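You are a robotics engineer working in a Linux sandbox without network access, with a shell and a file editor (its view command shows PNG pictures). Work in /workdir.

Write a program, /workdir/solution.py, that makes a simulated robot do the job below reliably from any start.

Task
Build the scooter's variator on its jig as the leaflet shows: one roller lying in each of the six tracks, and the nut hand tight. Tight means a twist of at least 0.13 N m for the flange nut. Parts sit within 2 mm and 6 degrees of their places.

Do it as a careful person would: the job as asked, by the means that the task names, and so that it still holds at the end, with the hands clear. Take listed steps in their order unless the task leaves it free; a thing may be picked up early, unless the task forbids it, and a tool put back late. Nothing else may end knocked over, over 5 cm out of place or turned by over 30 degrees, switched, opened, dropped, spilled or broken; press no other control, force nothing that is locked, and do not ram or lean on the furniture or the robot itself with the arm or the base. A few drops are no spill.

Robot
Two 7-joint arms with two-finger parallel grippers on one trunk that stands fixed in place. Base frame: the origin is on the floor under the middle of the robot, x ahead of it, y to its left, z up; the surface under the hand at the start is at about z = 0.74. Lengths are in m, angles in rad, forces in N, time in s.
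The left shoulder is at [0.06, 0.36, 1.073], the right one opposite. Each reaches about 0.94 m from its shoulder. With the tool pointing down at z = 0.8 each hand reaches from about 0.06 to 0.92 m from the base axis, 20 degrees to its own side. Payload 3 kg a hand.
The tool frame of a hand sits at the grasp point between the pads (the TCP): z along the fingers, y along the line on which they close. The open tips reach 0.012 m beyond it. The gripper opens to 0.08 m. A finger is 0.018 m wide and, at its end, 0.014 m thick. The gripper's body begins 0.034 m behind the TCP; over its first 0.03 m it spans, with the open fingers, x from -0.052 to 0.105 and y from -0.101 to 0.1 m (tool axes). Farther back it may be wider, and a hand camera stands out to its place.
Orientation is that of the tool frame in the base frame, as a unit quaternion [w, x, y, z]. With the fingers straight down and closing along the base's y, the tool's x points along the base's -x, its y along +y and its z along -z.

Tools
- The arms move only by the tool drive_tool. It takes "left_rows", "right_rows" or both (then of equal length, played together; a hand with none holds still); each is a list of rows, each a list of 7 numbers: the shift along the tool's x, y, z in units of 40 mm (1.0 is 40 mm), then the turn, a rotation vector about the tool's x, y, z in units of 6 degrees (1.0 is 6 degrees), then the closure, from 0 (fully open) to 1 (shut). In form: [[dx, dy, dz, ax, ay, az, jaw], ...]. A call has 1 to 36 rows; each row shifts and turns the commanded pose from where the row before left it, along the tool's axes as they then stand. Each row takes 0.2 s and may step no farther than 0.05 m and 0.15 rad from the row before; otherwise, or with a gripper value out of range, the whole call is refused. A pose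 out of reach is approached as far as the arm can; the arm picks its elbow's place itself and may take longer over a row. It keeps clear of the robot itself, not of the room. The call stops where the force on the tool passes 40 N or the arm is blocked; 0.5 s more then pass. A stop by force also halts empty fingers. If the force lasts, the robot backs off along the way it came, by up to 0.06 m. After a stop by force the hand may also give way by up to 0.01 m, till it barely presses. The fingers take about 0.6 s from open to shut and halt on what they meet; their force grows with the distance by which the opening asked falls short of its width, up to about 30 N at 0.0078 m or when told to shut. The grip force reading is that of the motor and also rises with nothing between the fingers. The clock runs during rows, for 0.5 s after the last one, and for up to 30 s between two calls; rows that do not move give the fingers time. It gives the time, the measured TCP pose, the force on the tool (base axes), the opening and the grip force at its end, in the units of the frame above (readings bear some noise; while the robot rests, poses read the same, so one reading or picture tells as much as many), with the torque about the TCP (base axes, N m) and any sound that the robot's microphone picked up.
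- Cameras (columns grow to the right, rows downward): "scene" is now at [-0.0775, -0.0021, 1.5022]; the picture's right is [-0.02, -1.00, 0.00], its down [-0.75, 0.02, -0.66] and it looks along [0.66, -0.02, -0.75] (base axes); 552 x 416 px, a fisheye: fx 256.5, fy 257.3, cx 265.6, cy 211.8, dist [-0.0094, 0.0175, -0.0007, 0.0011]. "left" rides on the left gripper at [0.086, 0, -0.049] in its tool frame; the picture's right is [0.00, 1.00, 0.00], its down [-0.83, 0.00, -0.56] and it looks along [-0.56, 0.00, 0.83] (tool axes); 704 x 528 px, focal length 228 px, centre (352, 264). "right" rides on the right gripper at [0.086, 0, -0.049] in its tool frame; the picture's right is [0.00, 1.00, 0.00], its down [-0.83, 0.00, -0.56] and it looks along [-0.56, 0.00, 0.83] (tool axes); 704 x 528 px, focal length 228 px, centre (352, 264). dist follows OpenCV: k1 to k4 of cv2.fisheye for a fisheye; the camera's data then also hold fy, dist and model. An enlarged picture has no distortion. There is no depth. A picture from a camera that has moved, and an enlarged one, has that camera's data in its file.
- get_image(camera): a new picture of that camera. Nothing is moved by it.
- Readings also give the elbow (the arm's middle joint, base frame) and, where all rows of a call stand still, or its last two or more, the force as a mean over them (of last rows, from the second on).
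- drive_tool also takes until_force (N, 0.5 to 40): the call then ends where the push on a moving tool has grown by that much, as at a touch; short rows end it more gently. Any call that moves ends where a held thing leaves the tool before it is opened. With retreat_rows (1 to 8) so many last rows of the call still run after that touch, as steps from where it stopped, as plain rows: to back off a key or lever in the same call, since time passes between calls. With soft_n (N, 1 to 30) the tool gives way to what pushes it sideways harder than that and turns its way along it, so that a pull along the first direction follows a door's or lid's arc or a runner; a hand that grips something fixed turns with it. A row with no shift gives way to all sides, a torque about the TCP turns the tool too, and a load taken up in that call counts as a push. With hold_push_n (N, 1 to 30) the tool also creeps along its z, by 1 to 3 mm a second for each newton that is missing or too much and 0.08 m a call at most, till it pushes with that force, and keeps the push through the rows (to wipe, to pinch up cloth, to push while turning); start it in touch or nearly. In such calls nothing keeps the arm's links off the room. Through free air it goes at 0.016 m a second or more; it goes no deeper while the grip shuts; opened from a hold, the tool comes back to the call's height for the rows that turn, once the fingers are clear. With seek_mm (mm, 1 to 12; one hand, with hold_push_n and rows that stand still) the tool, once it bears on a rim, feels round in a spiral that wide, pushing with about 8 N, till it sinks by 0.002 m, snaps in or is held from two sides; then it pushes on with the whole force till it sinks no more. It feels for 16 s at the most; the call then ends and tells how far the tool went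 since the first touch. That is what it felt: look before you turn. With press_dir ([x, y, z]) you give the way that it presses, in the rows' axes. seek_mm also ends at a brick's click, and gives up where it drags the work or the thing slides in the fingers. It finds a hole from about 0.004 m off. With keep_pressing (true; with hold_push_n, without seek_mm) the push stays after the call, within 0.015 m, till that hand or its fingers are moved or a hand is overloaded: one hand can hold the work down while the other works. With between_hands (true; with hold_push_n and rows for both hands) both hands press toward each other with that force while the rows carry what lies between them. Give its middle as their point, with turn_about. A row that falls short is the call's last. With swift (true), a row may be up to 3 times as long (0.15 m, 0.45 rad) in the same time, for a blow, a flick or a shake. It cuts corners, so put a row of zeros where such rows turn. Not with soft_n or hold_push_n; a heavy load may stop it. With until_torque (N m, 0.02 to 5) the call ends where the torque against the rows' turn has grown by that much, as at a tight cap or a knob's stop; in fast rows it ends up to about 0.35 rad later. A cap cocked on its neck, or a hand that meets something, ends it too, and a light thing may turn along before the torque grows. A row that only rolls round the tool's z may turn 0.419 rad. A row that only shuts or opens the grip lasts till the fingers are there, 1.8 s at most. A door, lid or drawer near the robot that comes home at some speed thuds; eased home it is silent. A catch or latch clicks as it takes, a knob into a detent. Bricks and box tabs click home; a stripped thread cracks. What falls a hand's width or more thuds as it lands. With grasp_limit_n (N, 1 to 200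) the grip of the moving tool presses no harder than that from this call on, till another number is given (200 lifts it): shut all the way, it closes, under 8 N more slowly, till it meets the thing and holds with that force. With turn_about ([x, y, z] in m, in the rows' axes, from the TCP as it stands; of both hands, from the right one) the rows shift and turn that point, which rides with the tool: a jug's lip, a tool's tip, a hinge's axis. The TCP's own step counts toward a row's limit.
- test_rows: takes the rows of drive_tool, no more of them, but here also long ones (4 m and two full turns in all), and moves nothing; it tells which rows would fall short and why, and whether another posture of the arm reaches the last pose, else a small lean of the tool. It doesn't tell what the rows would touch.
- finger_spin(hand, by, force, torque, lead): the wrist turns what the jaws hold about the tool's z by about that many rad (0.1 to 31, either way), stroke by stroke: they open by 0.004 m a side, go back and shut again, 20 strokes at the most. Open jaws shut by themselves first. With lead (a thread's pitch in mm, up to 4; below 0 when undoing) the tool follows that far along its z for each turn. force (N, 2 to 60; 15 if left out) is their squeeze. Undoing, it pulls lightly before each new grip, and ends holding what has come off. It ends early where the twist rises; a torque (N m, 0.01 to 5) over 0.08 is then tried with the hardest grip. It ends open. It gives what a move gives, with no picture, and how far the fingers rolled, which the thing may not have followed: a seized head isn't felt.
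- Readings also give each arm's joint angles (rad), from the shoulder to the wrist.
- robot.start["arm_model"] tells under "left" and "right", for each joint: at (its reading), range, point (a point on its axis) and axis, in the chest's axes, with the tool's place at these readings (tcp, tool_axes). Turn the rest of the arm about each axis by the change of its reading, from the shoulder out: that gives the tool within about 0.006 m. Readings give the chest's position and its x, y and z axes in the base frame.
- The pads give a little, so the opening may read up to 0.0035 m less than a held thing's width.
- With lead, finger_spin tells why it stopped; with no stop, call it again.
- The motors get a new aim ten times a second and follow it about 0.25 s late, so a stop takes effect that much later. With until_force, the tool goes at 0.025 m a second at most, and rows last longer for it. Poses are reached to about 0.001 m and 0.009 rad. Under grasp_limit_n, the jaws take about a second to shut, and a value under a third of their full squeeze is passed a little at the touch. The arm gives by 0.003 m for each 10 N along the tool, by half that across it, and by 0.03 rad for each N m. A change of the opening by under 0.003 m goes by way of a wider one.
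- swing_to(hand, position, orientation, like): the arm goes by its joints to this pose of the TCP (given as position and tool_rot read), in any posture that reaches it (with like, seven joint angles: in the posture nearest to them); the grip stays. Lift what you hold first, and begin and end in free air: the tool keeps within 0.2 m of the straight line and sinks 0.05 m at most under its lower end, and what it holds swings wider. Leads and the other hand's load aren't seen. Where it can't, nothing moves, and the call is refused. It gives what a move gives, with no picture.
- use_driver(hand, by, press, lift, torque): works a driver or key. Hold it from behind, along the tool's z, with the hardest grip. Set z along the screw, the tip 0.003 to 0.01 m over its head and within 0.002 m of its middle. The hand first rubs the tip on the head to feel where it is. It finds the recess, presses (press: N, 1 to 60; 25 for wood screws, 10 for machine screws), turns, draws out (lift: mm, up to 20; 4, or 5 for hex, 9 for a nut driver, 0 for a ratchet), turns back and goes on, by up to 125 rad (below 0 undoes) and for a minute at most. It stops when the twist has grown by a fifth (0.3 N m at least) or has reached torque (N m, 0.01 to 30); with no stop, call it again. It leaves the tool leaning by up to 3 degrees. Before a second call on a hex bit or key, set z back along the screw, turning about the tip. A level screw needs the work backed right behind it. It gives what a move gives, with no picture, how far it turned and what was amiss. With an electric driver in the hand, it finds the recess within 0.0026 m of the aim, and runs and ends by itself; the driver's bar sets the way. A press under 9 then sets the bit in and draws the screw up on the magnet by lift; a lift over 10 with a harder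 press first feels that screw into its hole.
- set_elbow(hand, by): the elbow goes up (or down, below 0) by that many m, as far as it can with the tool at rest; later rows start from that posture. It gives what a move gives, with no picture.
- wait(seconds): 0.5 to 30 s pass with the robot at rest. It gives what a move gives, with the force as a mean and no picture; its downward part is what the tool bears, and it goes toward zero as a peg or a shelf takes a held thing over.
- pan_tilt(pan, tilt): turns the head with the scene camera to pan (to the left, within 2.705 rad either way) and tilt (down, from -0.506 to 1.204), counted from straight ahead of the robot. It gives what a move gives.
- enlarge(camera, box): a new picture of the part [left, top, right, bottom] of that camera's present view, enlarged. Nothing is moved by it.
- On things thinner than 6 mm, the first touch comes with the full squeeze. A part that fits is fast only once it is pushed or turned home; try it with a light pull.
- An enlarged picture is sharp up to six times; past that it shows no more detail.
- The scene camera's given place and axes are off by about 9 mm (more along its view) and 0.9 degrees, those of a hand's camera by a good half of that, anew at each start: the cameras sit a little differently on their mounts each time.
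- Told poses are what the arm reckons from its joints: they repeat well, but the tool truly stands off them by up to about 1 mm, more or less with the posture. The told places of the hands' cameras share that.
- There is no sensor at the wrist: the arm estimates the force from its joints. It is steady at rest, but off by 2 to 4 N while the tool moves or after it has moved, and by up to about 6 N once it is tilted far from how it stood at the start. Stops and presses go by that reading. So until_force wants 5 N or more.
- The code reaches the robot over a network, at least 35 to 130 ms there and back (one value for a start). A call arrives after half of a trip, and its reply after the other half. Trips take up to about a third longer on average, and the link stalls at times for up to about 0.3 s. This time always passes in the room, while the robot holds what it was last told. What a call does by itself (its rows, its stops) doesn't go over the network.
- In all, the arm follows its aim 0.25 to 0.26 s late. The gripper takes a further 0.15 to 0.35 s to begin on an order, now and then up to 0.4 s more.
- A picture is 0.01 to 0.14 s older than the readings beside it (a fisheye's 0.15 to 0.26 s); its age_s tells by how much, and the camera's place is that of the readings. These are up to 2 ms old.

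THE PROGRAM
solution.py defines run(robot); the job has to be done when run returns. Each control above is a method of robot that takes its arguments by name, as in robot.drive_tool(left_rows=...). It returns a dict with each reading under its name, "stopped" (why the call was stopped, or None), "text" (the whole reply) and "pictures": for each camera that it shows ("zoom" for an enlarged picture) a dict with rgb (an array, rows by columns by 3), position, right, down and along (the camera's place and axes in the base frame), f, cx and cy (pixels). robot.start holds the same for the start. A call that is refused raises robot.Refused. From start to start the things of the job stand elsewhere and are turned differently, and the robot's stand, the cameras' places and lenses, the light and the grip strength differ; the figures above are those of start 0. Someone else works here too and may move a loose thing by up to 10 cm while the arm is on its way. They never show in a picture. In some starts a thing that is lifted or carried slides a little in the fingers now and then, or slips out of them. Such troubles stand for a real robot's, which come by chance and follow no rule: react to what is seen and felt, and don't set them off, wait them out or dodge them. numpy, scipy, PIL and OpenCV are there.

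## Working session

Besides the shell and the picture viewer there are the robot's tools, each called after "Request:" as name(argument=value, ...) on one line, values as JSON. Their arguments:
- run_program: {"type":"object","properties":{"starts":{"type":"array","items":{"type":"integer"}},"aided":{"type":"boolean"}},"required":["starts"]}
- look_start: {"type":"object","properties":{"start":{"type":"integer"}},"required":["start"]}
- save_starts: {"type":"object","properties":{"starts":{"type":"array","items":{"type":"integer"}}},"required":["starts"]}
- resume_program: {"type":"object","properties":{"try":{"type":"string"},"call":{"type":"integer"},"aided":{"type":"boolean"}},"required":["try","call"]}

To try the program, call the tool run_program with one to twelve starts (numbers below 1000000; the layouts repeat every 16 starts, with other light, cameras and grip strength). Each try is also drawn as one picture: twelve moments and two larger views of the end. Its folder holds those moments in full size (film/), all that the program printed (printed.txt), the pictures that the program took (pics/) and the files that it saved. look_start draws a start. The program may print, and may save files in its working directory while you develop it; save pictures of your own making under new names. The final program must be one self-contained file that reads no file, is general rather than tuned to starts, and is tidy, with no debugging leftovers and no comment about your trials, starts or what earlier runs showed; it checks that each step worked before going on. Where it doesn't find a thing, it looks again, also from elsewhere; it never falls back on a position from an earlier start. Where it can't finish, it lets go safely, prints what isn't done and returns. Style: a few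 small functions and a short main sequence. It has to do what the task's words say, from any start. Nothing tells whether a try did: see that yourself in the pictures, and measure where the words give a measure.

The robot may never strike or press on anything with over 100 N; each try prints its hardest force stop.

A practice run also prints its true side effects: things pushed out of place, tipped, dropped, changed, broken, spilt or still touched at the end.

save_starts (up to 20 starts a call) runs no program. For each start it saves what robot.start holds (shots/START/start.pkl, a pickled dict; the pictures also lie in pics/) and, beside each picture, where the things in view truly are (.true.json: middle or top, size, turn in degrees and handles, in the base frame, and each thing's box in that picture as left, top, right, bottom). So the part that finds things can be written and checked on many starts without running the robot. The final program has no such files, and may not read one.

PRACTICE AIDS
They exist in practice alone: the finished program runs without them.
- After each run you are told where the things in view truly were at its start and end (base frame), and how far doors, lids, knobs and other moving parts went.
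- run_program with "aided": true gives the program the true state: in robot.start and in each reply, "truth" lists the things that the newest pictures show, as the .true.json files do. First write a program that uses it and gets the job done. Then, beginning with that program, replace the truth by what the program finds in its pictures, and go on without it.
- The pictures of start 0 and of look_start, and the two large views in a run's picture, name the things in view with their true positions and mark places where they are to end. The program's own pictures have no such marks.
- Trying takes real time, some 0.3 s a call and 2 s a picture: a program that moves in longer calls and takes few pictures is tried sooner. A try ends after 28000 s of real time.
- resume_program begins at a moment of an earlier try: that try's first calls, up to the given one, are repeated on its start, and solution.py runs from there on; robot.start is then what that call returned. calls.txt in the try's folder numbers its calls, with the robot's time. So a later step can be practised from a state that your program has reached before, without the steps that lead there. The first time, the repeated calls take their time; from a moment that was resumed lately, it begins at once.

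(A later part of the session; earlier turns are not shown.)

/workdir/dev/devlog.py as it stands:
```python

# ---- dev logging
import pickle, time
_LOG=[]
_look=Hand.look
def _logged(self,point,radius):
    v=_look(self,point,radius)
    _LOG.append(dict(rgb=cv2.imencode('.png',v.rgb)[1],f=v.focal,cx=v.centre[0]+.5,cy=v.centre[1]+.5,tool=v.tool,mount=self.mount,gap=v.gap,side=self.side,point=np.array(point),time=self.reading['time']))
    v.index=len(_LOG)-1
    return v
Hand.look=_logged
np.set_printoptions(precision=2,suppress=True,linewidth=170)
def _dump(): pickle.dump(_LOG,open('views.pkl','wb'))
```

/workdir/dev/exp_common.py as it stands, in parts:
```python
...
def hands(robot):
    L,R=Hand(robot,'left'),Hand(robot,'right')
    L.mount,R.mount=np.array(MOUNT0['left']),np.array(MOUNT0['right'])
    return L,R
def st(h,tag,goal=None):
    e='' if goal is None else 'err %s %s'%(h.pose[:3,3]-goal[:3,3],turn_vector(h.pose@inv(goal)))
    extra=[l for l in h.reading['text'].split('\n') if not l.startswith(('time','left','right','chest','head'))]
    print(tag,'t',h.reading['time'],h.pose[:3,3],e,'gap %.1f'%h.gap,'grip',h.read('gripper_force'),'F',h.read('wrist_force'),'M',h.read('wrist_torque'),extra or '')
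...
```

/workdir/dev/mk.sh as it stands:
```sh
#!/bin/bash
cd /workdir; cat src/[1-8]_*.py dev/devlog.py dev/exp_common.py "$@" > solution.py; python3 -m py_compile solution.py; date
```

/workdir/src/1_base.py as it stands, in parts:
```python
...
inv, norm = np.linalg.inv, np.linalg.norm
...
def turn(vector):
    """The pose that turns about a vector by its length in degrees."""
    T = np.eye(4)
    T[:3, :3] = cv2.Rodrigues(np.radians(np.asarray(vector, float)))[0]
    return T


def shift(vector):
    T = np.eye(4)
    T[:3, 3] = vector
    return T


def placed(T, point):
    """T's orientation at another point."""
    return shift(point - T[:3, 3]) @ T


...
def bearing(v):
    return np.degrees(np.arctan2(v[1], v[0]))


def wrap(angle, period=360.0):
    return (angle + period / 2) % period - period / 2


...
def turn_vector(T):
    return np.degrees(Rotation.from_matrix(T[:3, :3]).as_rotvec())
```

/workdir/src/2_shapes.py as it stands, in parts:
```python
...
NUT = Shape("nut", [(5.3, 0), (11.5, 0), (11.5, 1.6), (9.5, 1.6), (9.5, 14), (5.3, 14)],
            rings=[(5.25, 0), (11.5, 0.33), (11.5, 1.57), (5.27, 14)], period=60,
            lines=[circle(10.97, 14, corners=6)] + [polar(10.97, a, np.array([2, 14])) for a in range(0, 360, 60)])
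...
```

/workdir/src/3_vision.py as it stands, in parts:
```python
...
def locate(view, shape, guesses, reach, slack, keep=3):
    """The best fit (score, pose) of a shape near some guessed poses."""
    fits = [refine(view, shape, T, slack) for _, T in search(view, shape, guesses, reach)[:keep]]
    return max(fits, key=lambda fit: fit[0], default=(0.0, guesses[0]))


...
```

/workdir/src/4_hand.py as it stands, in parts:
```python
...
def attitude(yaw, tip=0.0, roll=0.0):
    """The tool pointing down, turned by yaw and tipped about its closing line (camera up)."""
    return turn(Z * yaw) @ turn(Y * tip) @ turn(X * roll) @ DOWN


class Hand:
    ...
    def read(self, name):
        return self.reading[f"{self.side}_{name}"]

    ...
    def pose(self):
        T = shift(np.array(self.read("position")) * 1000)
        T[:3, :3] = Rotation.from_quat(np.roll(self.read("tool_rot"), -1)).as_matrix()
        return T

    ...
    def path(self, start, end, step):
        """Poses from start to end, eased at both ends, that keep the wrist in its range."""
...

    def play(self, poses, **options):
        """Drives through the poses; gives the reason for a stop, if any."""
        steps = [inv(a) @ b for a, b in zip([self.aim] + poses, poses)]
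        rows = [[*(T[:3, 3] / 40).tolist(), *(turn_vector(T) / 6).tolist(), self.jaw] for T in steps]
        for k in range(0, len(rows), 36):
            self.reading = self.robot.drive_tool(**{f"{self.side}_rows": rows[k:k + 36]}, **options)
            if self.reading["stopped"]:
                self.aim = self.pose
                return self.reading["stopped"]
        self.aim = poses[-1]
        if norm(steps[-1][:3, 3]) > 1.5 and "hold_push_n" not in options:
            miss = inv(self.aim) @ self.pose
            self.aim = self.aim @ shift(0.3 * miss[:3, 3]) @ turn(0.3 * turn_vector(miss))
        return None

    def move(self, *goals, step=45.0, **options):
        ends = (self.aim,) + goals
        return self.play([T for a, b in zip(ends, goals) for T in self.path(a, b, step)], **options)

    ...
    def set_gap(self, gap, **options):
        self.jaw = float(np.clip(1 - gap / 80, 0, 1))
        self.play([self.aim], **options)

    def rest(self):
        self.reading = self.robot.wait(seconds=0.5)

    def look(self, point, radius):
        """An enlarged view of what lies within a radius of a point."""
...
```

```bash
cd /workdir && cat runs/012_start0/printed.txt
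```

```text
down t 328.6 [714.6  -9.8 853.5]  gap 18.6 grip 30.2 F [1.9, -0.7, 2.0] M [-0.06, -0.32, 0.22] ["stopped in row 7 (left hand): the force on the tool changed by as much as was asked; the commanded pose now lies on the row's line, as far along as the tool got"]
nut z 93.42000000000007
rest t 329.7 [714.6  -9.8 853.5]  gap 18.6 grip 30.3 F [1.8, -0.8, 1.7] M [-0.04, -0.33, 0.21] 
spin t 392.4 [714.3  -9.7 849.2]  gap 29.8 grip 0.1 F [-0.2, -0.7, -0.3] M [0.07, -0.02, 0.02] ['fingers rolled: 20.071', 'strokes: 7']
z 89.12 119.5865806104856
spin t 453.4 [714.6 -10.4 846.2]  gap 29.8 grip 0.1 F [-0.6, 0.0, -1.0] M [-0.09, -0.21, 0.11] ['fingers rolled: 15.708', 'strokes: 6']
z 86.12 119.33016376896452
spin t 477.0 [714.4 -10.1 845.8]  gap 29.8 grip 0.1 F [-0.6, -0.6, -0.7] M [0.18, -0.18, -0.01] ['fingers rolled: 1.955', 'strokes: 3', 'stopped: the twist at the wrist rose to the torque asked for']
z 85.72000000000003 -128.3048082512653
```

```bash
cd /workdir && cat > dev/e7.py <<'E'
def body(robot):
    L,R=hands(robot); L.jaw=1.0
    JL=shift((714.45,-9.5,739.2)); st(L,'start')
    H=shift((-0.1,0.1,15.3))@turn(Y*180)
    def nut():
        v=L.look(JL[:3,3]+Z*103,28)
        sc,T=locate(v,NUT,[placed(v.tool@H,JL[:3,3]+Z*z) for z in (93,96,99,102)],2,(.2,.2,2,1,1,10)); print('  nut',v.index,round(sc,2),T[:3,3]-JL[:3,3],bearing(T[:3,0]),T[:3,2])
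        return T[2,3]
    nut()
    L.move(shift(-Z*8)@L.aim,step=1,until_force=10); st(L,'down'); L.rest(); st(L,'rest'); nut()
    G=L.aim; c=JL[:3,3]
    def about(a,dz=0): return shift(c-Z*dz)@turn(-Z*a)@shift(-c)@G
    a0=-60; total=0
    def ramp(a,b,step,dz0,dz1):
        n=int(np.ceil(abs(b-a)/step)); return [about(a+(b-a)*k/n,dz0+(dz1-dz0)*k/n) for k in range(1,n+1)]
    dz=0; a=0
    for k in range(22):
        b=120
        n=(b-a)/240
        r=L.play([L.aim]+ramp(a,b,14 if k<8 else 8,dz,dz+n+(0.7 if k<2 else 0)),until_torque=[0.3,0.2,0.15,0.12,0.2][min(k,4)] if k<8 else 0.3,swift=True)
        got=wrap(bearing(-G[:3,0])-bearing(-L.pose[:3,0])-30)+30
        total+=got-a; dz+=(got-a)/240
        st(L,'stroke %d got %.1f total %.0f'%(k,got,total))
        if r and k>=8:
            L.rest(); st(L,' rest'); nut()
            for j in range(6):
                L.play([about(got+3*(j+1),dz)]); st(L,'  more')
            break
        if k%3==0: nut()
        L.jaw=1-27/80
        a=got-180
        a=a+60*np.ceil((-90-a)/60) if a<-90 else a
        L.play([L.aim]+ramp(got,a,24,dz,dz)+[about(a,dz)],swift=True); st(L,'  back')
        L.jaw=1.0
    L.set_gap(30); st(L,'open'); nut()
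E
dev/mk.sh dev/e7.py
```

```text
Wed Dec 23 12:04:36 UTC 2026
```

Request:
resume_program(try="010_start0", call=248)

```text
start 0: the program ran to its end; ended at 436 s after 43 calls; force stops 0; side effects: none; picture: runs/013_start0/film.png
truly, at the start (base frame, m): dark shim middle [0.554, 0.353, 0.763], turned -86.0 degrees; steel sleeve middle [0.658, 0.434, 0.754], turned 30.0 degrees; sliding sheave middle [0.656, 0.33, 0.771], turned -86.0 degrees; ramp plate middle [0.661, 0.195, 0.77], turned -86.0 degrees; bright washer middle [0.563, 0.224, 0.763], turned -86.0 degrees; roller weight middle [0.511, -0.388, 0.748], turned 154.0 degrees; roller weight middle [0.524, -0.195, 0.748], turned -29.0 degrees; roller weight middle [0.606, -0.306, 0.76], turned 102.0 degrees; roller weight middle [0.739, -0.196, 0.76], turned 149.0 degrees; roller weight middle [0.52, -0.35, 0.748], turned 170.0 degrees; roller weight middle [0.706, -0.304, 0.76], turned 156.0 degrees; guide bush middle [0.564, -0.299, 0.759], turned 157.0 degrees; guide bush middle [0.671, -0.122, 0.747], turned -77.0 degrees; guide bush middle [0.551, -0.096, 0.747], turned 28.0 degrees; flange nut middle [0.614, 0.061, 0.747], turned -14.0 degrees; roller board middle [0.64, -0.285, 0.749], turned -90.0 degrees
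truly, at the end (base frame, m): sliding sheave middle [0.715, -0.01, 0.808], turned -91.0 degrees; ramp plate middle [0.711, -0.01, 0.823], turned -91.0 degrees; bright washer middle [0.715, -0.01, 0.831], turned -86.0 degrees; roller weight middle [0.511, -0.388, 0.748], turned 154.0 degrees; roller weight middle [0.524, -0.195, 0.748], turned -29.0 degrees; roller weight middle [0.606, -0.306, 0.76], turned 102.0 degrees; roller weight middle [0.739, -0.196, 0.76], turned 149.0 degrees; roller weight middle [0.52, -0.35, 0.748], turned 170.0 degrees; roller weight middle [0.706, -0.304, 0.76], turned 156.0 degrees; guide bush middle [0.732, 0.018, 0.822], turned 125.0 degrees; guide bush middle [0.682, -0.01, 0.822], turned -160.0 degrees; guide bush middle [0.731, -0.039, 0.826], turned 151.0 degrees; flange nut middle [0.715, -0.01, 0.84], turned 43.0 degrees; variator jig middle [0.715, -0.01, 0.792], turned -90.0 degrees; roller board middle [0.64, -0.285, 0.749], turned -90.0 degrees; variator leaflet middle [0.993, 0.005, 0.873], turned -87.0 degrees
 -0.27, 0.03] 
  nut 4 0.74 [-0.15  0.   95.71] -102.50706065851008 [ 0.   -0.01  1.  ]
  back t 378.9 [715.  -11.3 848.1]  gap 27.4 grip 0.0 F [-0.9, 0.2, 0.9] M [0.03, -0.1, 0.05] 
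stroke 7 got 120.1 total 1200 t 383.5 [715.1  -8.6 847.1]  gap 20.3 grip 30.0 F [-4.2, 5.7, 3.6] M [0.16, -0.21, 0.09] 
  back t 386.9 [715.1 -12.5 846.6]  gap 27.4 grip 0.0 F [-0.3, -0.1, 0.4] M [0.01, -0.1, 0.09] 
stroke 8 got 119.6 total 1380 t 392.7 [715.2  -8.5 845.6]  gap 20.3 grip 30.4 F [-6.2, 8.2, 0.6] M [0.23, -0.18, 0.05] 
  back t 396.1 [715.1 -13.2 846.7]  gap 27.4 grip 0.1 F [-0.1, 0.1, 0.1] M [-0.06, -0.15, 0.14] 
stroke 9 got 119.7 total 1560 t 401.9 [714.6  -9.5 845.7]  gap 20.3 grip 30.2 F [-7.2, 7.9, 0.7] M [0.15, -0.3, -0.03] 
  nut 5 0.48 [ 0.71  3.44 95.98] -103.43534387771597 [ 0.   -0.02  1.  ]
  back t 405.6 [715.7 -13.5 846.9]  gap 27.4 grip 0.0 F [-0.9, 0.4, -0.1] M [0.08, -0.27, 0.09] 
stroke 10 got 119.8 total 1740 t 411.4 [714.8  -9.9 844.8]  gap 20.3 grip 29.7 F [-6.1, 9.2, 0.7] M [0.13, -0.15, -0.06] 
  back t 414.8 [715.8 -14.6 846.9]  gap 27.4 grip 0.0 F [-0.9, -0.1, 0.0] M [0.11, -0.18, 0.03] 
stroke 11 got 119.8 total 1920 t 421.8 [715.   -9.2 846.6]  gap 18.6 grip 30.1 F [-9.8, 12.2, 3.4] M [0.16, -0.23, 0.05] 
  back t 425.4 [716.4 -15.3 846.9]  gap 27.5 grip 0.1 F [-0.8, -1.1, 0.1] M [0.2, -0.04, 0.02] 
stroke 12 got -21.2 total 1959 t 428.1 [709.9 -12.8 847.2]  gap 18.4 grip 29.7 F [-4.3, 0.9, 2.0] M [0.16, -0.21, 0.17] ['stopped in row 7 (left hand): the torque grew by the amount asked; the commanded pose is now the measured one']
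 rest t 429.2 [709.9 -12.8 847.2]  gap 18.4 grip 30.4 F [-5.8, 2.0, 3.7] M [0.07, -0.18, 0.21] 
  nut 6 0.77 [ 0.16 -0.09 93.15] 31.773042767983522 [ 0.01 -0.    1.  ]
  more t 430.2 [709.8 -12.5 847.1]  gap 18.4 grip 29.5 F [-15.6, -0.6, 6.2] M [0.42, -0.06, 0.19] 
  more t 430.9 [709.6 -12.2 847.2]  gap 18.4 grip 29.9 F [-22.8, 2.2, 9.6] M [0.35, -0.02, 0.14] 
  more t 431.7 [709.5 -11.9 847.2]  gap 18.4 grip 30.3 F [-27.0, 2.3, 10.4] M [0.16, -0.05, 0.15] 
  more t 432.6 [710.  -11.5 846.7]  gap 18.4 grip 30.1 F [-26.6, 1.6, 11.6] M [0.2, 0.1, 0.13] 
  more t 433.4 [710.1 -11.2 846.6]  gap 18.4 grip 30.6 F [-32.5, 4.0, 12.5] M [0.22, -0.05, 0.1] 
  more t 434.2 [710.  -10.8 846.8]  gap 18.4 grip 30.3 F [-32.5, 3.4, 12.7] M [0.21, 0.01, 0.06] 
open t 436.2 [710.  -10.8 846.7]  gap 30.4 grip 0.0 F [-1.2, -0.7, -0.7] M [0.16, -0.29, 0.0] 
  nut 7 0.76 [ 0.22 -0.09 93.16] 13.336460260495278 [ 0.01 -0.    1.  ]
```

```bash
cd /workdir && cat runs/013_start0/printed.txt | cut -c1-250
```

```text
start t 326.6 [713.2 -10.5 858.2]  gap 18.6 grip 30.0 F [-0.7, -0.1, 2.3] M [0.01, -0.18, 0.17] ['4.15 times; it has an f, cx and cy of its own']
  nut 0 0.57 [  1.15  -0.35 102.27] 9.586487053351199 [-0.01 -0.    1.  ]
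down t 328.6 [714.3  -9.7 853.3]  gap 18.6 grip 29.8 F [2.7, -0.7, 1.2] M [-0.17, -0.24, 0.18] ["stopped in row 6 (left hand): the force on the tool changed by as much as was asked; the commanded pose now lies on the row's line, as far along as the t
rest t 329.6 [714.3  -9.7 853.3]  gap 18.6 grip 29.6 F [2.3, -1.0, 0.9] M [-0.13, -0.29, 0.18] 
  nut 1 0.7 [ 0.04 -0.04 98.78] 10.536374815453504 [ 0. -0.  1.]
stroke 0 got 120.0 total 120 t 332.4 [714.2  -9.8 852.9]  gap 18.6 grip 30.1 F [3.9, -1.9, 0.5] M [0.2, -0.22, 0.05] 
  nut 2 0.68 [-0.08 -0.03 98.75] -109.71226947587913 [-0. -0.  1.]
  back t 336.5 [713.1 -10.7 853.7]  gap 27.5 grip 0.1 F [-1.1, -0.5, 0.0] M [0.12, -0.13, 0.0] 
stroke 1 got 120.1 total 300 t 341.9 [715.   -8.2 853.1]  gap 18.6 grip 29.8 F [2.3, 2.7, 1.5] M [-0.04, -0.09, 0.18] 
  back t 345.3 [713.5 -11.3 853. ]  gap 27.5 grip 0.1 F [-1.1, -0.3, 0.7] M [0.15, -0.17, 0.11] 
stroke 2 got 120.6 total 481 t 349.1 [715.1  -7.9 852.5]  gap 18.6 grip 30.0 F [0.1, 5.7, 1.5] M [0.06, -0.04, 0.06] 
  back t 352.7 [713.7 -11.8 852.2]  gap 27.5 grip 0.0 F [-1.6, 0.3, -0.6] M [-0.03, -0.25, -0.06] 
stroke 3 got 1.0 total 541 t 355.5 [712.6  -9.8 851. ]  gap 18.6 grip 30.1 F [-2.5, 0.5, 0.3] M [0.01, -0.18, 0.15] ['stopped in row 6 (left hand): the torque grew by the amount asked; the commanded pose is now the measured one']
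  nut 3 0.63 [ 1.62  0.36 96.16] 9.19026985625099 [-0. -0.  1.]
  back t 357.6 [714.3 -10.6 851.1]  gap 27.5 grip 0.1 F [-0.4, 0.6, 0.4] M [-0.04, -0.06, -0.06] 
stroke 4 got 65.8 total 666 t 361.8 [714.1  -9.  850.6]  gap 18.6 grip 30.2 F [-1.6, 0.9, -0.1] M [0.12, -0.1, 0.14] ['stopped in row 11 (left hand): the torque grew by the amount asked; the commanded pose is now the measured one']
  back t 364.1 [714.7 -10.8 850.7]  gap 27.5 grip 0.0 F [-0.3, 0.3, -0.6] M [0.03, -0.04, -0.07] 
stroke 5 got 120.2 total 840 t 368.7 [714.7  -9.1 850. ]  gap 18.6 grip 30.4 F [-3.6, 3.2, 2.0] M [0.05, -0.18, 0.08] 
  back t 371.7 [714.7 -11.1 848.7]  gap 27.5 grip 0.1 F [0.3, 0.5, 0.5] M [0.05, -0.08, 0.08] 
stroke 6 got 120.1 total 1020 t 375.5 [714.9  -8.3 847.9]  gap 20.3 grip 29.6 F [-2.9, 2.7, 0.0] M [0.13, -0.27, 0.03] 
  nut 4 0.74 [-0.15  0.   95.71] -102.50706065851008 [ 0.   -0.01  1.  ]
  back t 378.9 [715.  -11.3 848.1]  gap 27.4 grip 0.0 F [-0.9, 0.2, 0.9] M [0.03, -0.1, 0.05] 
stroke 7 got 120.1 total 1200 t 383.5 [715.1  -8.6 847.1]  gap 20.3 grip 30.0 F [-4.2, 5.7, 3.6] M [0.16, -0.21, 0.09] 
  back t 386.9 [715.1 -12.5 846.6]  gap 27.4 grip 0.0 F [-0.3, -0.1, 0.4] M [0.01, -0.1, 0.09] 
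stroke 8 got 119.6 total 1380 t 392.7 [715.2  -8.5 845.6]  gap 20.3 grip 30.4 F [-6.2, 8.2, 0.6] M [0.23, -0.18, 0.05] 
  back t 396.1 [715.1 -13.2 846.7]  gap 27.4 grip 0.1 F [-0.1, 0.1, 0.1] M [-0.06, -0.15, 0.14] 
stroke 9 got 119.7 total 1560 t 401.9 [714.6  -9.5 845.7]  gap 20.3 grip 30.2 F [-7.2, 7.9, 0.7] M [0.15, -0.3, -0.03] 
  nut 5 0.48 [ 0.71  3.44 95.98] -103.43534387771597 [ 0.   -0.02  1.  ]
  back t 405.6 [715.7 -13.5 846.9]  gap 27.4 grip 0.0 F [-0.9, 0.4, -0.1] M [0.08, -0.27, 0.09] 
stroke 10 got 119.8 total 1740 t 411.4 [714.8  -9.9 844.8]  gap 20.3 grip 29.7 F [-6.1, 9.2, 0.7] M [0.13, -0.15, -0.06] 
  back t 414.8 [715.8 -14.6 846.9]  gap 27.4 grip 0.0 F [-0.9, -0.1, 0.0] M [0.11, -0.18, 0.03] 
stroke 11 got 119.8 total 1920 t 421.8 [715.   -9.2 846.6]  gap 18.6 grip 30.1 F [-9.8, 12.2, 3.4] M [0.16, -0.23, 0.05] 
  back t 425.4 [716.4 -15.3 846.9]  gap 27.5 grip 0.1 F [-0.8, -1.1, 0.1] M [0.2, -0.04, 0.02] 
stroke 12 got -21.2 total 1959 t 428.1 [709.9 -12.8 847.2]  gap 18.4 grip 29.7 F [-4.3, 0.9, 2.0] M [0.16, -0.21, 0.17] ['stopped in row 7 (left hand): the torque grew by the amount asked; the commanded pose is now the measured one']
 rest t 429.2 [709.9 -12.8 847.2]  gap 18.4 grip 30.4 F [-5.8, 2.0, 3.7] M [0.07, -0.18, 0.21] 
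  nut 6 0.77 [ 0.16 -0.09 93.15] 31.773042767983522 [ 0.01 -0.    1.  ]
  more t 430.2 [709.8 -12.5 847.1]  gap 18.4 grip 29.5 F [-15.6, -0.6, 6.2] M [0.42, -0.06, 0.19] 
  more t 430.9 [709.6 -12.2 847.2]  gap 18.4 grip 29.9 F [-22.8, 2.2, 9.6] M [0.35, -0.02, 0.14] 
  more t 431.7 [709.5 -11.9 847.2]  gap 18.4 grip 30.3 F [-27.0, 2.3, 10.4] M [0.16, -0.05, 0.15] 
  more t 432.6 [710.  -11.5 846.7]  gap 18.4 grip 30.1 F [-26.6, 1.6, 11.6] M [0.2, 0.1, 0.13] 
  more t 433.4 [710.1 -11.2 846.6]  gap 18.4 grip 30.6 F [-32.5, 4.0, 12.5] M [0.22, -0.05, 0.1] 
  more t 434.2 [710.  -10.8 846.8]  gap 18.4 grip 30.3 F [-32.5, 3.4, 12.7] M [0.21, 0.01, 0.06] 
open t 436.2 [710.  -10.8 846.7]  gap 30.4 grip 0.0 F [-1.2, -0.7, -0.7] M [0.16, -0.29, 0.0] 
  nut 7 0.76 [ 0.22 -0.09 93.16] 13.336460260495278 [ 0.01 -0.    1.  ]
```

```bash
cd /workdir && python3 - <<'E'
s=open('src/4_hand.py').read()
s=s.replace('''        if norm(steps[-1][:3, 3]) > 1.5 and "hold_push_n" not in options:
            miss = inv(self.aim) @ self.pose
            self.aim = self.aim @ shift(0.3 * miss[:3, 3]) @ turn(0.3 * turn_vector(miss))
''','''        miss = inv(self.aim) @ self.pose
        self.aim = self.aim @ shift(trust * miss[:3, 3]) @ turn(trust * turn_vector(miss))
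''').replace("def play(self, poses, **options):","def play(self, poses, trust=0.0, **options):")
s=s.replace('''        return self.play([T for a, b in zip(ends, goals) for T in self.path(a, b, step)], **options)''','''        poses = [T for a, b in zip(ends, goals) for T in self.path(a, b, step)]
        return self.play(poses, 0.0 if options else 0.3, **options)''')
open('src/4_hand.py','w').write(s)
E
cat > dev/e7.py <<'E'
def body(robot):
    L,R=hands(robot); L.jaw=1.0
    JL=shift((714.45,-9.5,739.2)); st(L,'start')
    H=shift((-0.1,0.1,15.3))@turn(Y*180)
    def nut():
        v=L.look(JL[:3,3]+Z*103,28)
        sc,T=locate(v,NUT,[placed(v.tool@H,JL[:3,3]+Z*z) for z in (93,96,99,102)],2,(.2,.2,2,1,1,10)); print('  nut',v.index,round(sc,2),T[:3,3]-JL[:3,3],bearing(T[:3,0]),T[:3,2])
        return T[2,3]
    L.move(shift(-Z*8)@L.aim,step=1,until_force=10); st(L,'down')
    G=placed(attitude(bearing(-L.pose[:3,0])),JL[:3,3]+Z*(99+16.5)); c=JL[:3,3]
    def about(a,dz=0): return shift(c-Z*dz)@turn(-Z*a)@shift(-c)@G
    total=0
    def ramp(a,b,step,dz0,dz1):
        n=int(np.ceil(abs(b-a)/step)); return [about(a+(b-a)*k/n,dz0+(dz1-dz0)*k/n) for k in range(1,n+1)]
    dz=0; a=0; got=0
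    for k in range(16):
        L.jaw=1-27/80
        a=got-60*np.floor((got+90)/60)
        L.play([L.aim]+ramp(got+.01,a,24,dz,dz)+[about(a,dz)],0.6,swift=True); st(L,'  back')
        if k%3==0 or dz>5.5: dz=JL[2,3]+99-nut()
        L.jaw=1.0
        b=120; n=(b-a)/240
        r=L.play([L.aim]+ramp(a,b,14 if dz<5.5 else 8,dz,dz+n+(0.7 if k<2 else 0)),until_torque=0.35,swift=True)
        got=wrap(bearing(-G[:3,0])-bearing(-L.pose[:3,0])-30)+30
        total+=got-a; dz+=(got-a)/240
        st(L,'stroke %d got %.1f total %.0f'%(k,got,total))
        if r and dz>6:
            L.rest(); st(L,' rest'); nut()
            for j in range(8):
                L.play([L.aim@turn(Z*3)]); st(L,'  more %.1f'%bearing(-L.pose[:3,0]))
                if j%2: nut()
            break
    L.set_gap(30); st(L,'open'); nut()
E
dev/mk.sh dev/e7.py
```

```text
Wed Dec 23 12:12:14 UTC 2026
```

Request:
resume_program(try="010_start0", call=248)

```text
start 0: the program ran to its end; ended at 436 s after 50 calls; force stops 0; side effects: none; picture: runs/014_start0/film.png
truly, at the start (base frame, m): dark shim middle [0.554, 0.353, 0.763], turned -86.0 degrees; steel sleeve middle [0.658, 0.434, 0.754], turned 30.0 degrees; sliding sheave middle [0.656, 0.33, 0.771], turned -86.0 degrees; ramp plate middle [0.661, 0.195, 0.77], turned -86.0 degrees; bright washer middle [0.563, 0.224, 0.763], turned -86.0 degrees; roller weight middle [0.511, -0.388, 0.748], turned 154.0 degrees; roller weight middle [0.524, -0.195, 0.748], turned -29.0 degrees; roller weight middle [0.606, -0.306, 0.76], turned 102.0 degrees; roller weight middle [0.739, -0.196, 0.76], turned 149.0 degrees; roller weight middle [0.52, -0.35, 0.748], turned 170.0 degrees; roller weight middle [0.706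, -0.304, 0.76], turned 156.0 degrees; guide bush middle [0.564, -0.299, 0.759], turned 157.0 degrees; guide bush middle [0.671, -0.122, 0.747], turned -77.0 degrees; guide bush middle [0.551, -0.096, 0.747], turned 28.0 degrees; flange nut middle [0.614, 0.061, 0.747], turned -14.0 degrees; roller board middle [0.64, -0.285, 0.749], turned -90.0 degrees
truly, at the end (base frame, m): sliding sheave middle [0.714, -0.01, 0.808], turned -92.0 degrees; ramp plate middle [0.711, -0.009, 0.823], turned -93.0 degrees; bright washer middle [0.715, -0.01, 0.831], turned -90.0 degrees; roller weight middle [0.511, -0.388, 0.748], turned 154.0 degrees; roller weight middle [0.524, -0.195, 0.748], turned -29.0 degrees; roller weight middle [0.606, -0.306, 0.76], turned 102.0 degrees; roller weight middle [0.739, -0.196, 0.76], turned 149.0 degrees; roller weight middle [0.52, -0.35, 0.748], turned 170.0 degrees; roller weight middle [0.706, -0.304, 0.76], turned 156.0 degrees; guide bush middle [0.732, 0.018, 0.821], turned 122.0 degrees; guide bush middle [0.681, -0.009, 0.821], turned -161.0 degrees; guide bush middle [0.73, -0.04, 0.821], turned 151.0 degrees; flange nut middle [0.715, -0.01, 0.839], turned -51.0 degrees; variator jig middle [0.715, -0.01, 0.792], turned -90.0 degrees; roller board middle [0.64, -0.285, 0.749], turned -90.0 degrees; variator leaflet middle [0.993, 0.005, 0.873], turned -87.0 degrees
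e 9 got 120.4 total 1800 t 400.1 [714.2 -10.3 847.2]  gap 18.6 grip 30.0 F [0.8, -2.4, 0.2] M [-0.03, -0.24, 0.11] 
  back t 403.1 [714.2  -9.8 848.6]  gap 27.5 grip 0.0 F [0.1, 1.3, -0.3] M [-0.1, -0.18, 0.03] 
  nut 4 0.78 [-0.04  0.04 92.84] 69.8704148632632 [ 0. -0.  1.]
stroke 10 got 119.9 total 1980 t 410.2 [714.5  -9.5 847.9]  gap 18.6 grip 29.8 F [0.8, -1.1, -2.4] M [0.16, -0.21, 0.01] 
  back t 414.2 [713.9  -8.7 848.1]  gap 27.5 grip 0.0 F [-1.8, 0.1, 0.9] M [0.08, -0.31, 0.03] 
  nut 5 0.62 [-0.24 -0.51 92.54] 70.23969413058553 [0. 0. 1.]
stroke 11 got 120.2 total 2160 t 420.2 [714.1 -10.3 847.7]  gap 18.6 grip 29.6 F [-4.0, -1.5, 0.7] M [-0.08, -0.17, 0.11] 
  back t 423.2 [714.7 -10.1 848.6]  gap 27.5 grip 0.1 F [-0.4, 0.9, 0.1] M [0.07, -0.11, 0.11] 
  nut 6 0.48 [-0.82 -2.46 93.01] 69.98670410640064 [0.01 0.02 1.  ]
stroke 12 got -33.2 total 2187 t 425.8 [714.5  -9.6 848.5]  gap 18.6 grip 30.0 F [-1.9, 1.2, 1.6] M [0.04, 0.01, -0.02] ['stopped in row 5 (left hand): the torque grew by the amount asked; the commanded pose is now the measured one']
 rest t 426.9 [714.5  -9.7 848.5]  gap 18.6 grip 29.7 F [-0.5, 0.1, 0.2] M [-0.05, -0.14, 0.01] 
  nut 7 0.56 [-1.9  -1.95 93.06] 43.90265814632229 [0.02 0.01 1.  ]
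  more 41.1 t 427.9 [714.6  -9.6 848.5]  gap 18.6 grip 29.5 F [-1.7, 1.0, 0.1] M [0.05, -0.07, 0.52] 
  more 37.9 t 428.6 [714.6  -9.4 848.7]  gap 18.9 grip 30.1 F [0.3, -0.4, -0.1] M [0.0, -0.1, 0.48] 
  nut 8 0.49 [-2.26 -1.48 93.22] 42.000700677460806 [0.02 0.01 1.  ]
  more 35.2 t 429.6 [714.5  -9.5 848.7]  gap 19.0 grip 29.9 F [0.7, -0.7, -0.2] M [0.22, 0.0, 0.38] 
  more 31.9 t 430.4 [714.3  -9.6 848.7]  gap 19.5 grip 29.8 F [-2.1, 0.1, 1.0] M [0.19, -0.15, 0.41] 
  nut 9 0.55 [-1.39 -1.05 92.67] 39.744128284812724 [0.01 0.01 1.  ]
  more 29.1 t 431.3 [714.5  -9.5 848.7]  gap 19.8 grip 30.2 F [-0.4, -0.4, 0.7] M [0.03, -0.15, 0.44] 
  more 25.8 t 432.1 [714.7  -9.4 848.7]  gap 20.2 grip 30.0 F [0.8, -1.3, 0.0] M [-0.05, -0.32, 0.29] 
  nut 10 0.5 [-1.58 -0.8  92.7 ] 38.52317868562075 [0.01 0.01 1.  ]
  more 23.0 t 433.1 [714.6  -9.5 848.7]  gap 20.3 grip 30.1 F [0.5, -1.0, 0.0] M [0.15, -0.26, 0.27] 
  more 19.6 t 433.9 [714.5  -9.5 848.7]  gap 20.6 grip 29.7 F [-1.1, 0.2, 0.7] M [-0.07, -0.26, 0.27] 
  nut 11 0.34 [-1.47 -0.58 93.01] 25.70260877639248 [-0.01  0.    1.  ]
open t 435.5 [714.5  -9.5 848.6]  gap 29.6 grip 0.1 F [-1.3, -0.1, 0.0] M [0.07, -0.24, 0.0] 
  nut 12 0.51 [-1.51 -0.69 92.62] 37.93398012319749 [0.01 0.01 1.  ]
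```

```bash
cd /workdir && cat runs/014_start0/printed.txt | cut -c1-200 | head -40
```

```text
start t 326.6 [713.2 -10.5 858.2]  gap 18.6 grip 30.0 F [-0.7, -0.1, 2.3] M [0.01, -0.18, 0.17] ['4.15 times; it has an f, cx and cy of its own']
down t 328.6 [714.4  -9.7 853.4]  gap 18.6 grip 29.8 F [1.9, -1.0, 2.1] M [-0.06, -0.31, 0.2] ["stopped in row 7 (left hand): the force on the tool changed by as much as was asked; the commanded pose 
  back t 330.9 [713.6  -9.4 855.1]  gap 27.5 grip 0.0 F [-0.2, -0.2, -0.9] M [0.16, -0.14, 0.16] 
  nut 0 0.78 [-0.11  0.15 99.2 ] 69.91713259584108 [0. 0. 1.]
stroke 0 got 120.2 total 180 t 334.9 [714.6  -9.4 854.6]  gap 18.6 grip 30.2 F [3.1, -0.9, 2.2] M [0.14, -0.2, 0.04] 
  back t 338.1 [713.7  -9.4 854.2]  gap 27.5 grip 0.1 F [-0.3, 0.2, -0.1] M [-0.04, -0.2, 0.1] 
stroke 1 got 120.4 total 360 t 341.8 [714.5  -9.6 853.8]  gap 18.6 grip 29.8 F [-0.5, -0.2, 2.8] M [0.13, -0.06, 0.16] 
  back t 344.6 [714.1  -9.8 854. ]  gap 27.5 grip 0.1 F [-0.3, -0.5, -0.1] M [0.02, -0.16, 0.03] 
stroke 2 got 120.6 total 541 t 348.4 [714.7  -9.2 853.3]  gap 18.6 grip 29.7 F [-0.2, 0.1, 2.8] M [0.13, -0.06, 0.0] 
  back t 351.4 [714.2  -9.7 852.7]  gap 27.5 grip 0.0 F [-1.5, 0.0, 0.0] M [0.05, -0.2, 0.19] 
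  nut 1 0.58 [ 0.43  1.48 96.23] 69.69868373214317 [ 0.   -0.01  1.  ]
stroke 3 got 120.4 total 720 t 355.4 [714.5  -9.6 851.8]  gap 18.6 grip 30.1 F [-1.5, 2.3, 3.6] M [-0.03, -0.04, 0.15] 
  back t 358.8 [713.9  -9.2 850.4]  gap 27.5 grip 0.0 F [-0.5, 0.3, -0.2] M [0.06, -0.11, 0.06] 
stroke 4 got 120.5 total 900 t 362.6 [714.2 -10.1 849.6]  gap 18.6 grip 30.2 F [-0.2, -2.9, -0.2] M [0.2, -0.09, 0.0] 
  back t 365.9 [714.9  -9.5 849.6]  gap 27.5 grip 0.0 F [0.4, -0.1, 0.5] M [0.03, -0.06, 0.01] 
stroke 5 got 120.4 total 1080 t 370.1 [714.2 -10.1 849.1]  gap 18.6 grip 29.4 F [-2.3, 0.5, 2.7] M [0.07, -0.11, 0.03] 
  back t 373.1 [714.5  -9.8 848.8]  gap 27.5 grip 0.1 F [-1.1, -0.1, -0.2] M [0.13, -0.12, 0.0] 
  nut 2 0.68 [-0.26 -0.63 95.7 ] 70.13630585829998 [0. 0. 1.]
stroke 6 got 120.2 total 1260 t 377.4 [714.5  -9.8 848.7]  gap 18.6 grip 29.9 F [-0.7, -0.1, -2.8] M [0.0, -0.11, 0.01] 
  back t 380.4 [714.3  -9.5 849.3]  gap 27.5 grip 0.0 F [-1.2, 0.2, 0.4] M [0.12, -0.21, 0.06] 
stroke 7 got 120.5 total 1440 t 384.2 [714.4 -10.  848.7]  gap 18.6 grip 30.6 F [-3.3, 1.4, 0.6] M [-0.08, -0.27, 0.07] 
  back t 387.2 [714.1  -9.4 849.3]  gap 27.5 grip 0.0 F [-0.4, -0.3, 0.7] M [0.12, -0.13, -0.14] 
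stroke 8 got 120.1 total 1620 t 390.8 [714.4 -10.  848.5]  gap 18.6 grip 29.8 F [0.0, 0.3, -0.7] M [-0.1, 0.01, 0.03] 
  back t 393.8 [715.3  -9.4 848.3]  gap 27.5 grip 0.1 F [-0.4, 0.3, 0.9] M [0.13, -0.17, 0.04] 
  nut 3 0.7 [ 0.37  0.57 93.2 ] 70.503991018449 [ 0. -0.  1.]
stroke 9 got 120.4 total 1800 t 400.1 [714.2 -10.3 847.2]  gap 18.6 grip 30.0 F [0.8, -2.4, 0.2] M [-0.03, -0.24, 0.11] 
  back t 403.1 [714.2  -9.8 848.6]  gap 27.5 grip 0.0 F [0.1, 1.3, -0.3] M [-0.1, -0.18, 0.03] 
  nut 4 0.78 [-0.04  0.04 92.84] 69.8704148632632 [ 0. -0.  1.]
stroke 10 got 119.9 total 1980 t 410.2 [714.5  -9.5 847.9]  gap 18.6 grip 29.8 F [0.8, -1.1, -2.4] M [0.16, -0.21, 0.01] 
  back t 414.2 [713.9  -8.7 848.1]  gap 27.5 grip 0.0 F [-1.8, 0.1, 0.9] M [0.08, -0.31, 0.03] 
  nut 5 0.62 [-0.24 -0.51 92.54] 70.23969413058553 [0. 0. 1.]
stroke 11 got 120.2 total 2160 t 420.2 [714.1 -10.3 847.7]  gap 18.6 grip 29.6 F [-4.0, -1.5, 0.7] M [-0.08, -0.17, 0.11] 
  back t 423.2 [714.7 -10.1 848.6]  gap 27.5 grip 0.1 F [-0.4, 0.9, 0.1] M [0.07, -0.11, 0.11] 
  nut 6 0.48 [-0.82 -2.46 93.01] 69.98670410640064 [0.01 0.02 1.  ]
stroke 12 got -33.2 total 2187 t 425.8 [714.5  -9.6 848.5]  gap 18.6 grip 30.0 F [-1.9, 1.2, 1.6] M [0.04, 0.01, -0.02] ['stopped in row 5 (left hand): the torque grew by the amount asked; the command
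 rest t 426.9 [714.5  -9.7 848.5]  gap 18.6 grip 29.7 F [-0.5, 0.1, 0.2] M [-0.05, -0.14, 0.01] 
  nut 7 0.56 [-1.9  -1.95 93.06] 43.90265814632229 [0.02 0.01 1.  ]
  more 41.1 t 427.9 [714.6  -9.6 848.5]  gap 18.6 grip 29.5 F [-1.7, 1.0, 0.1] M [0.05, -0.07, 0.52] 
  more 37.9 t 428.6 [714.6  -9.4 848.7]  gap 18.9 grip 30.1 F [0.3, -0.4, -0.1] M [0.0, -0.1, 0.48] 
  nut 8 0.49 [-2.26 -1.48 93.22] 42.000700677460806 [0.02 0.01 1.  ]
```

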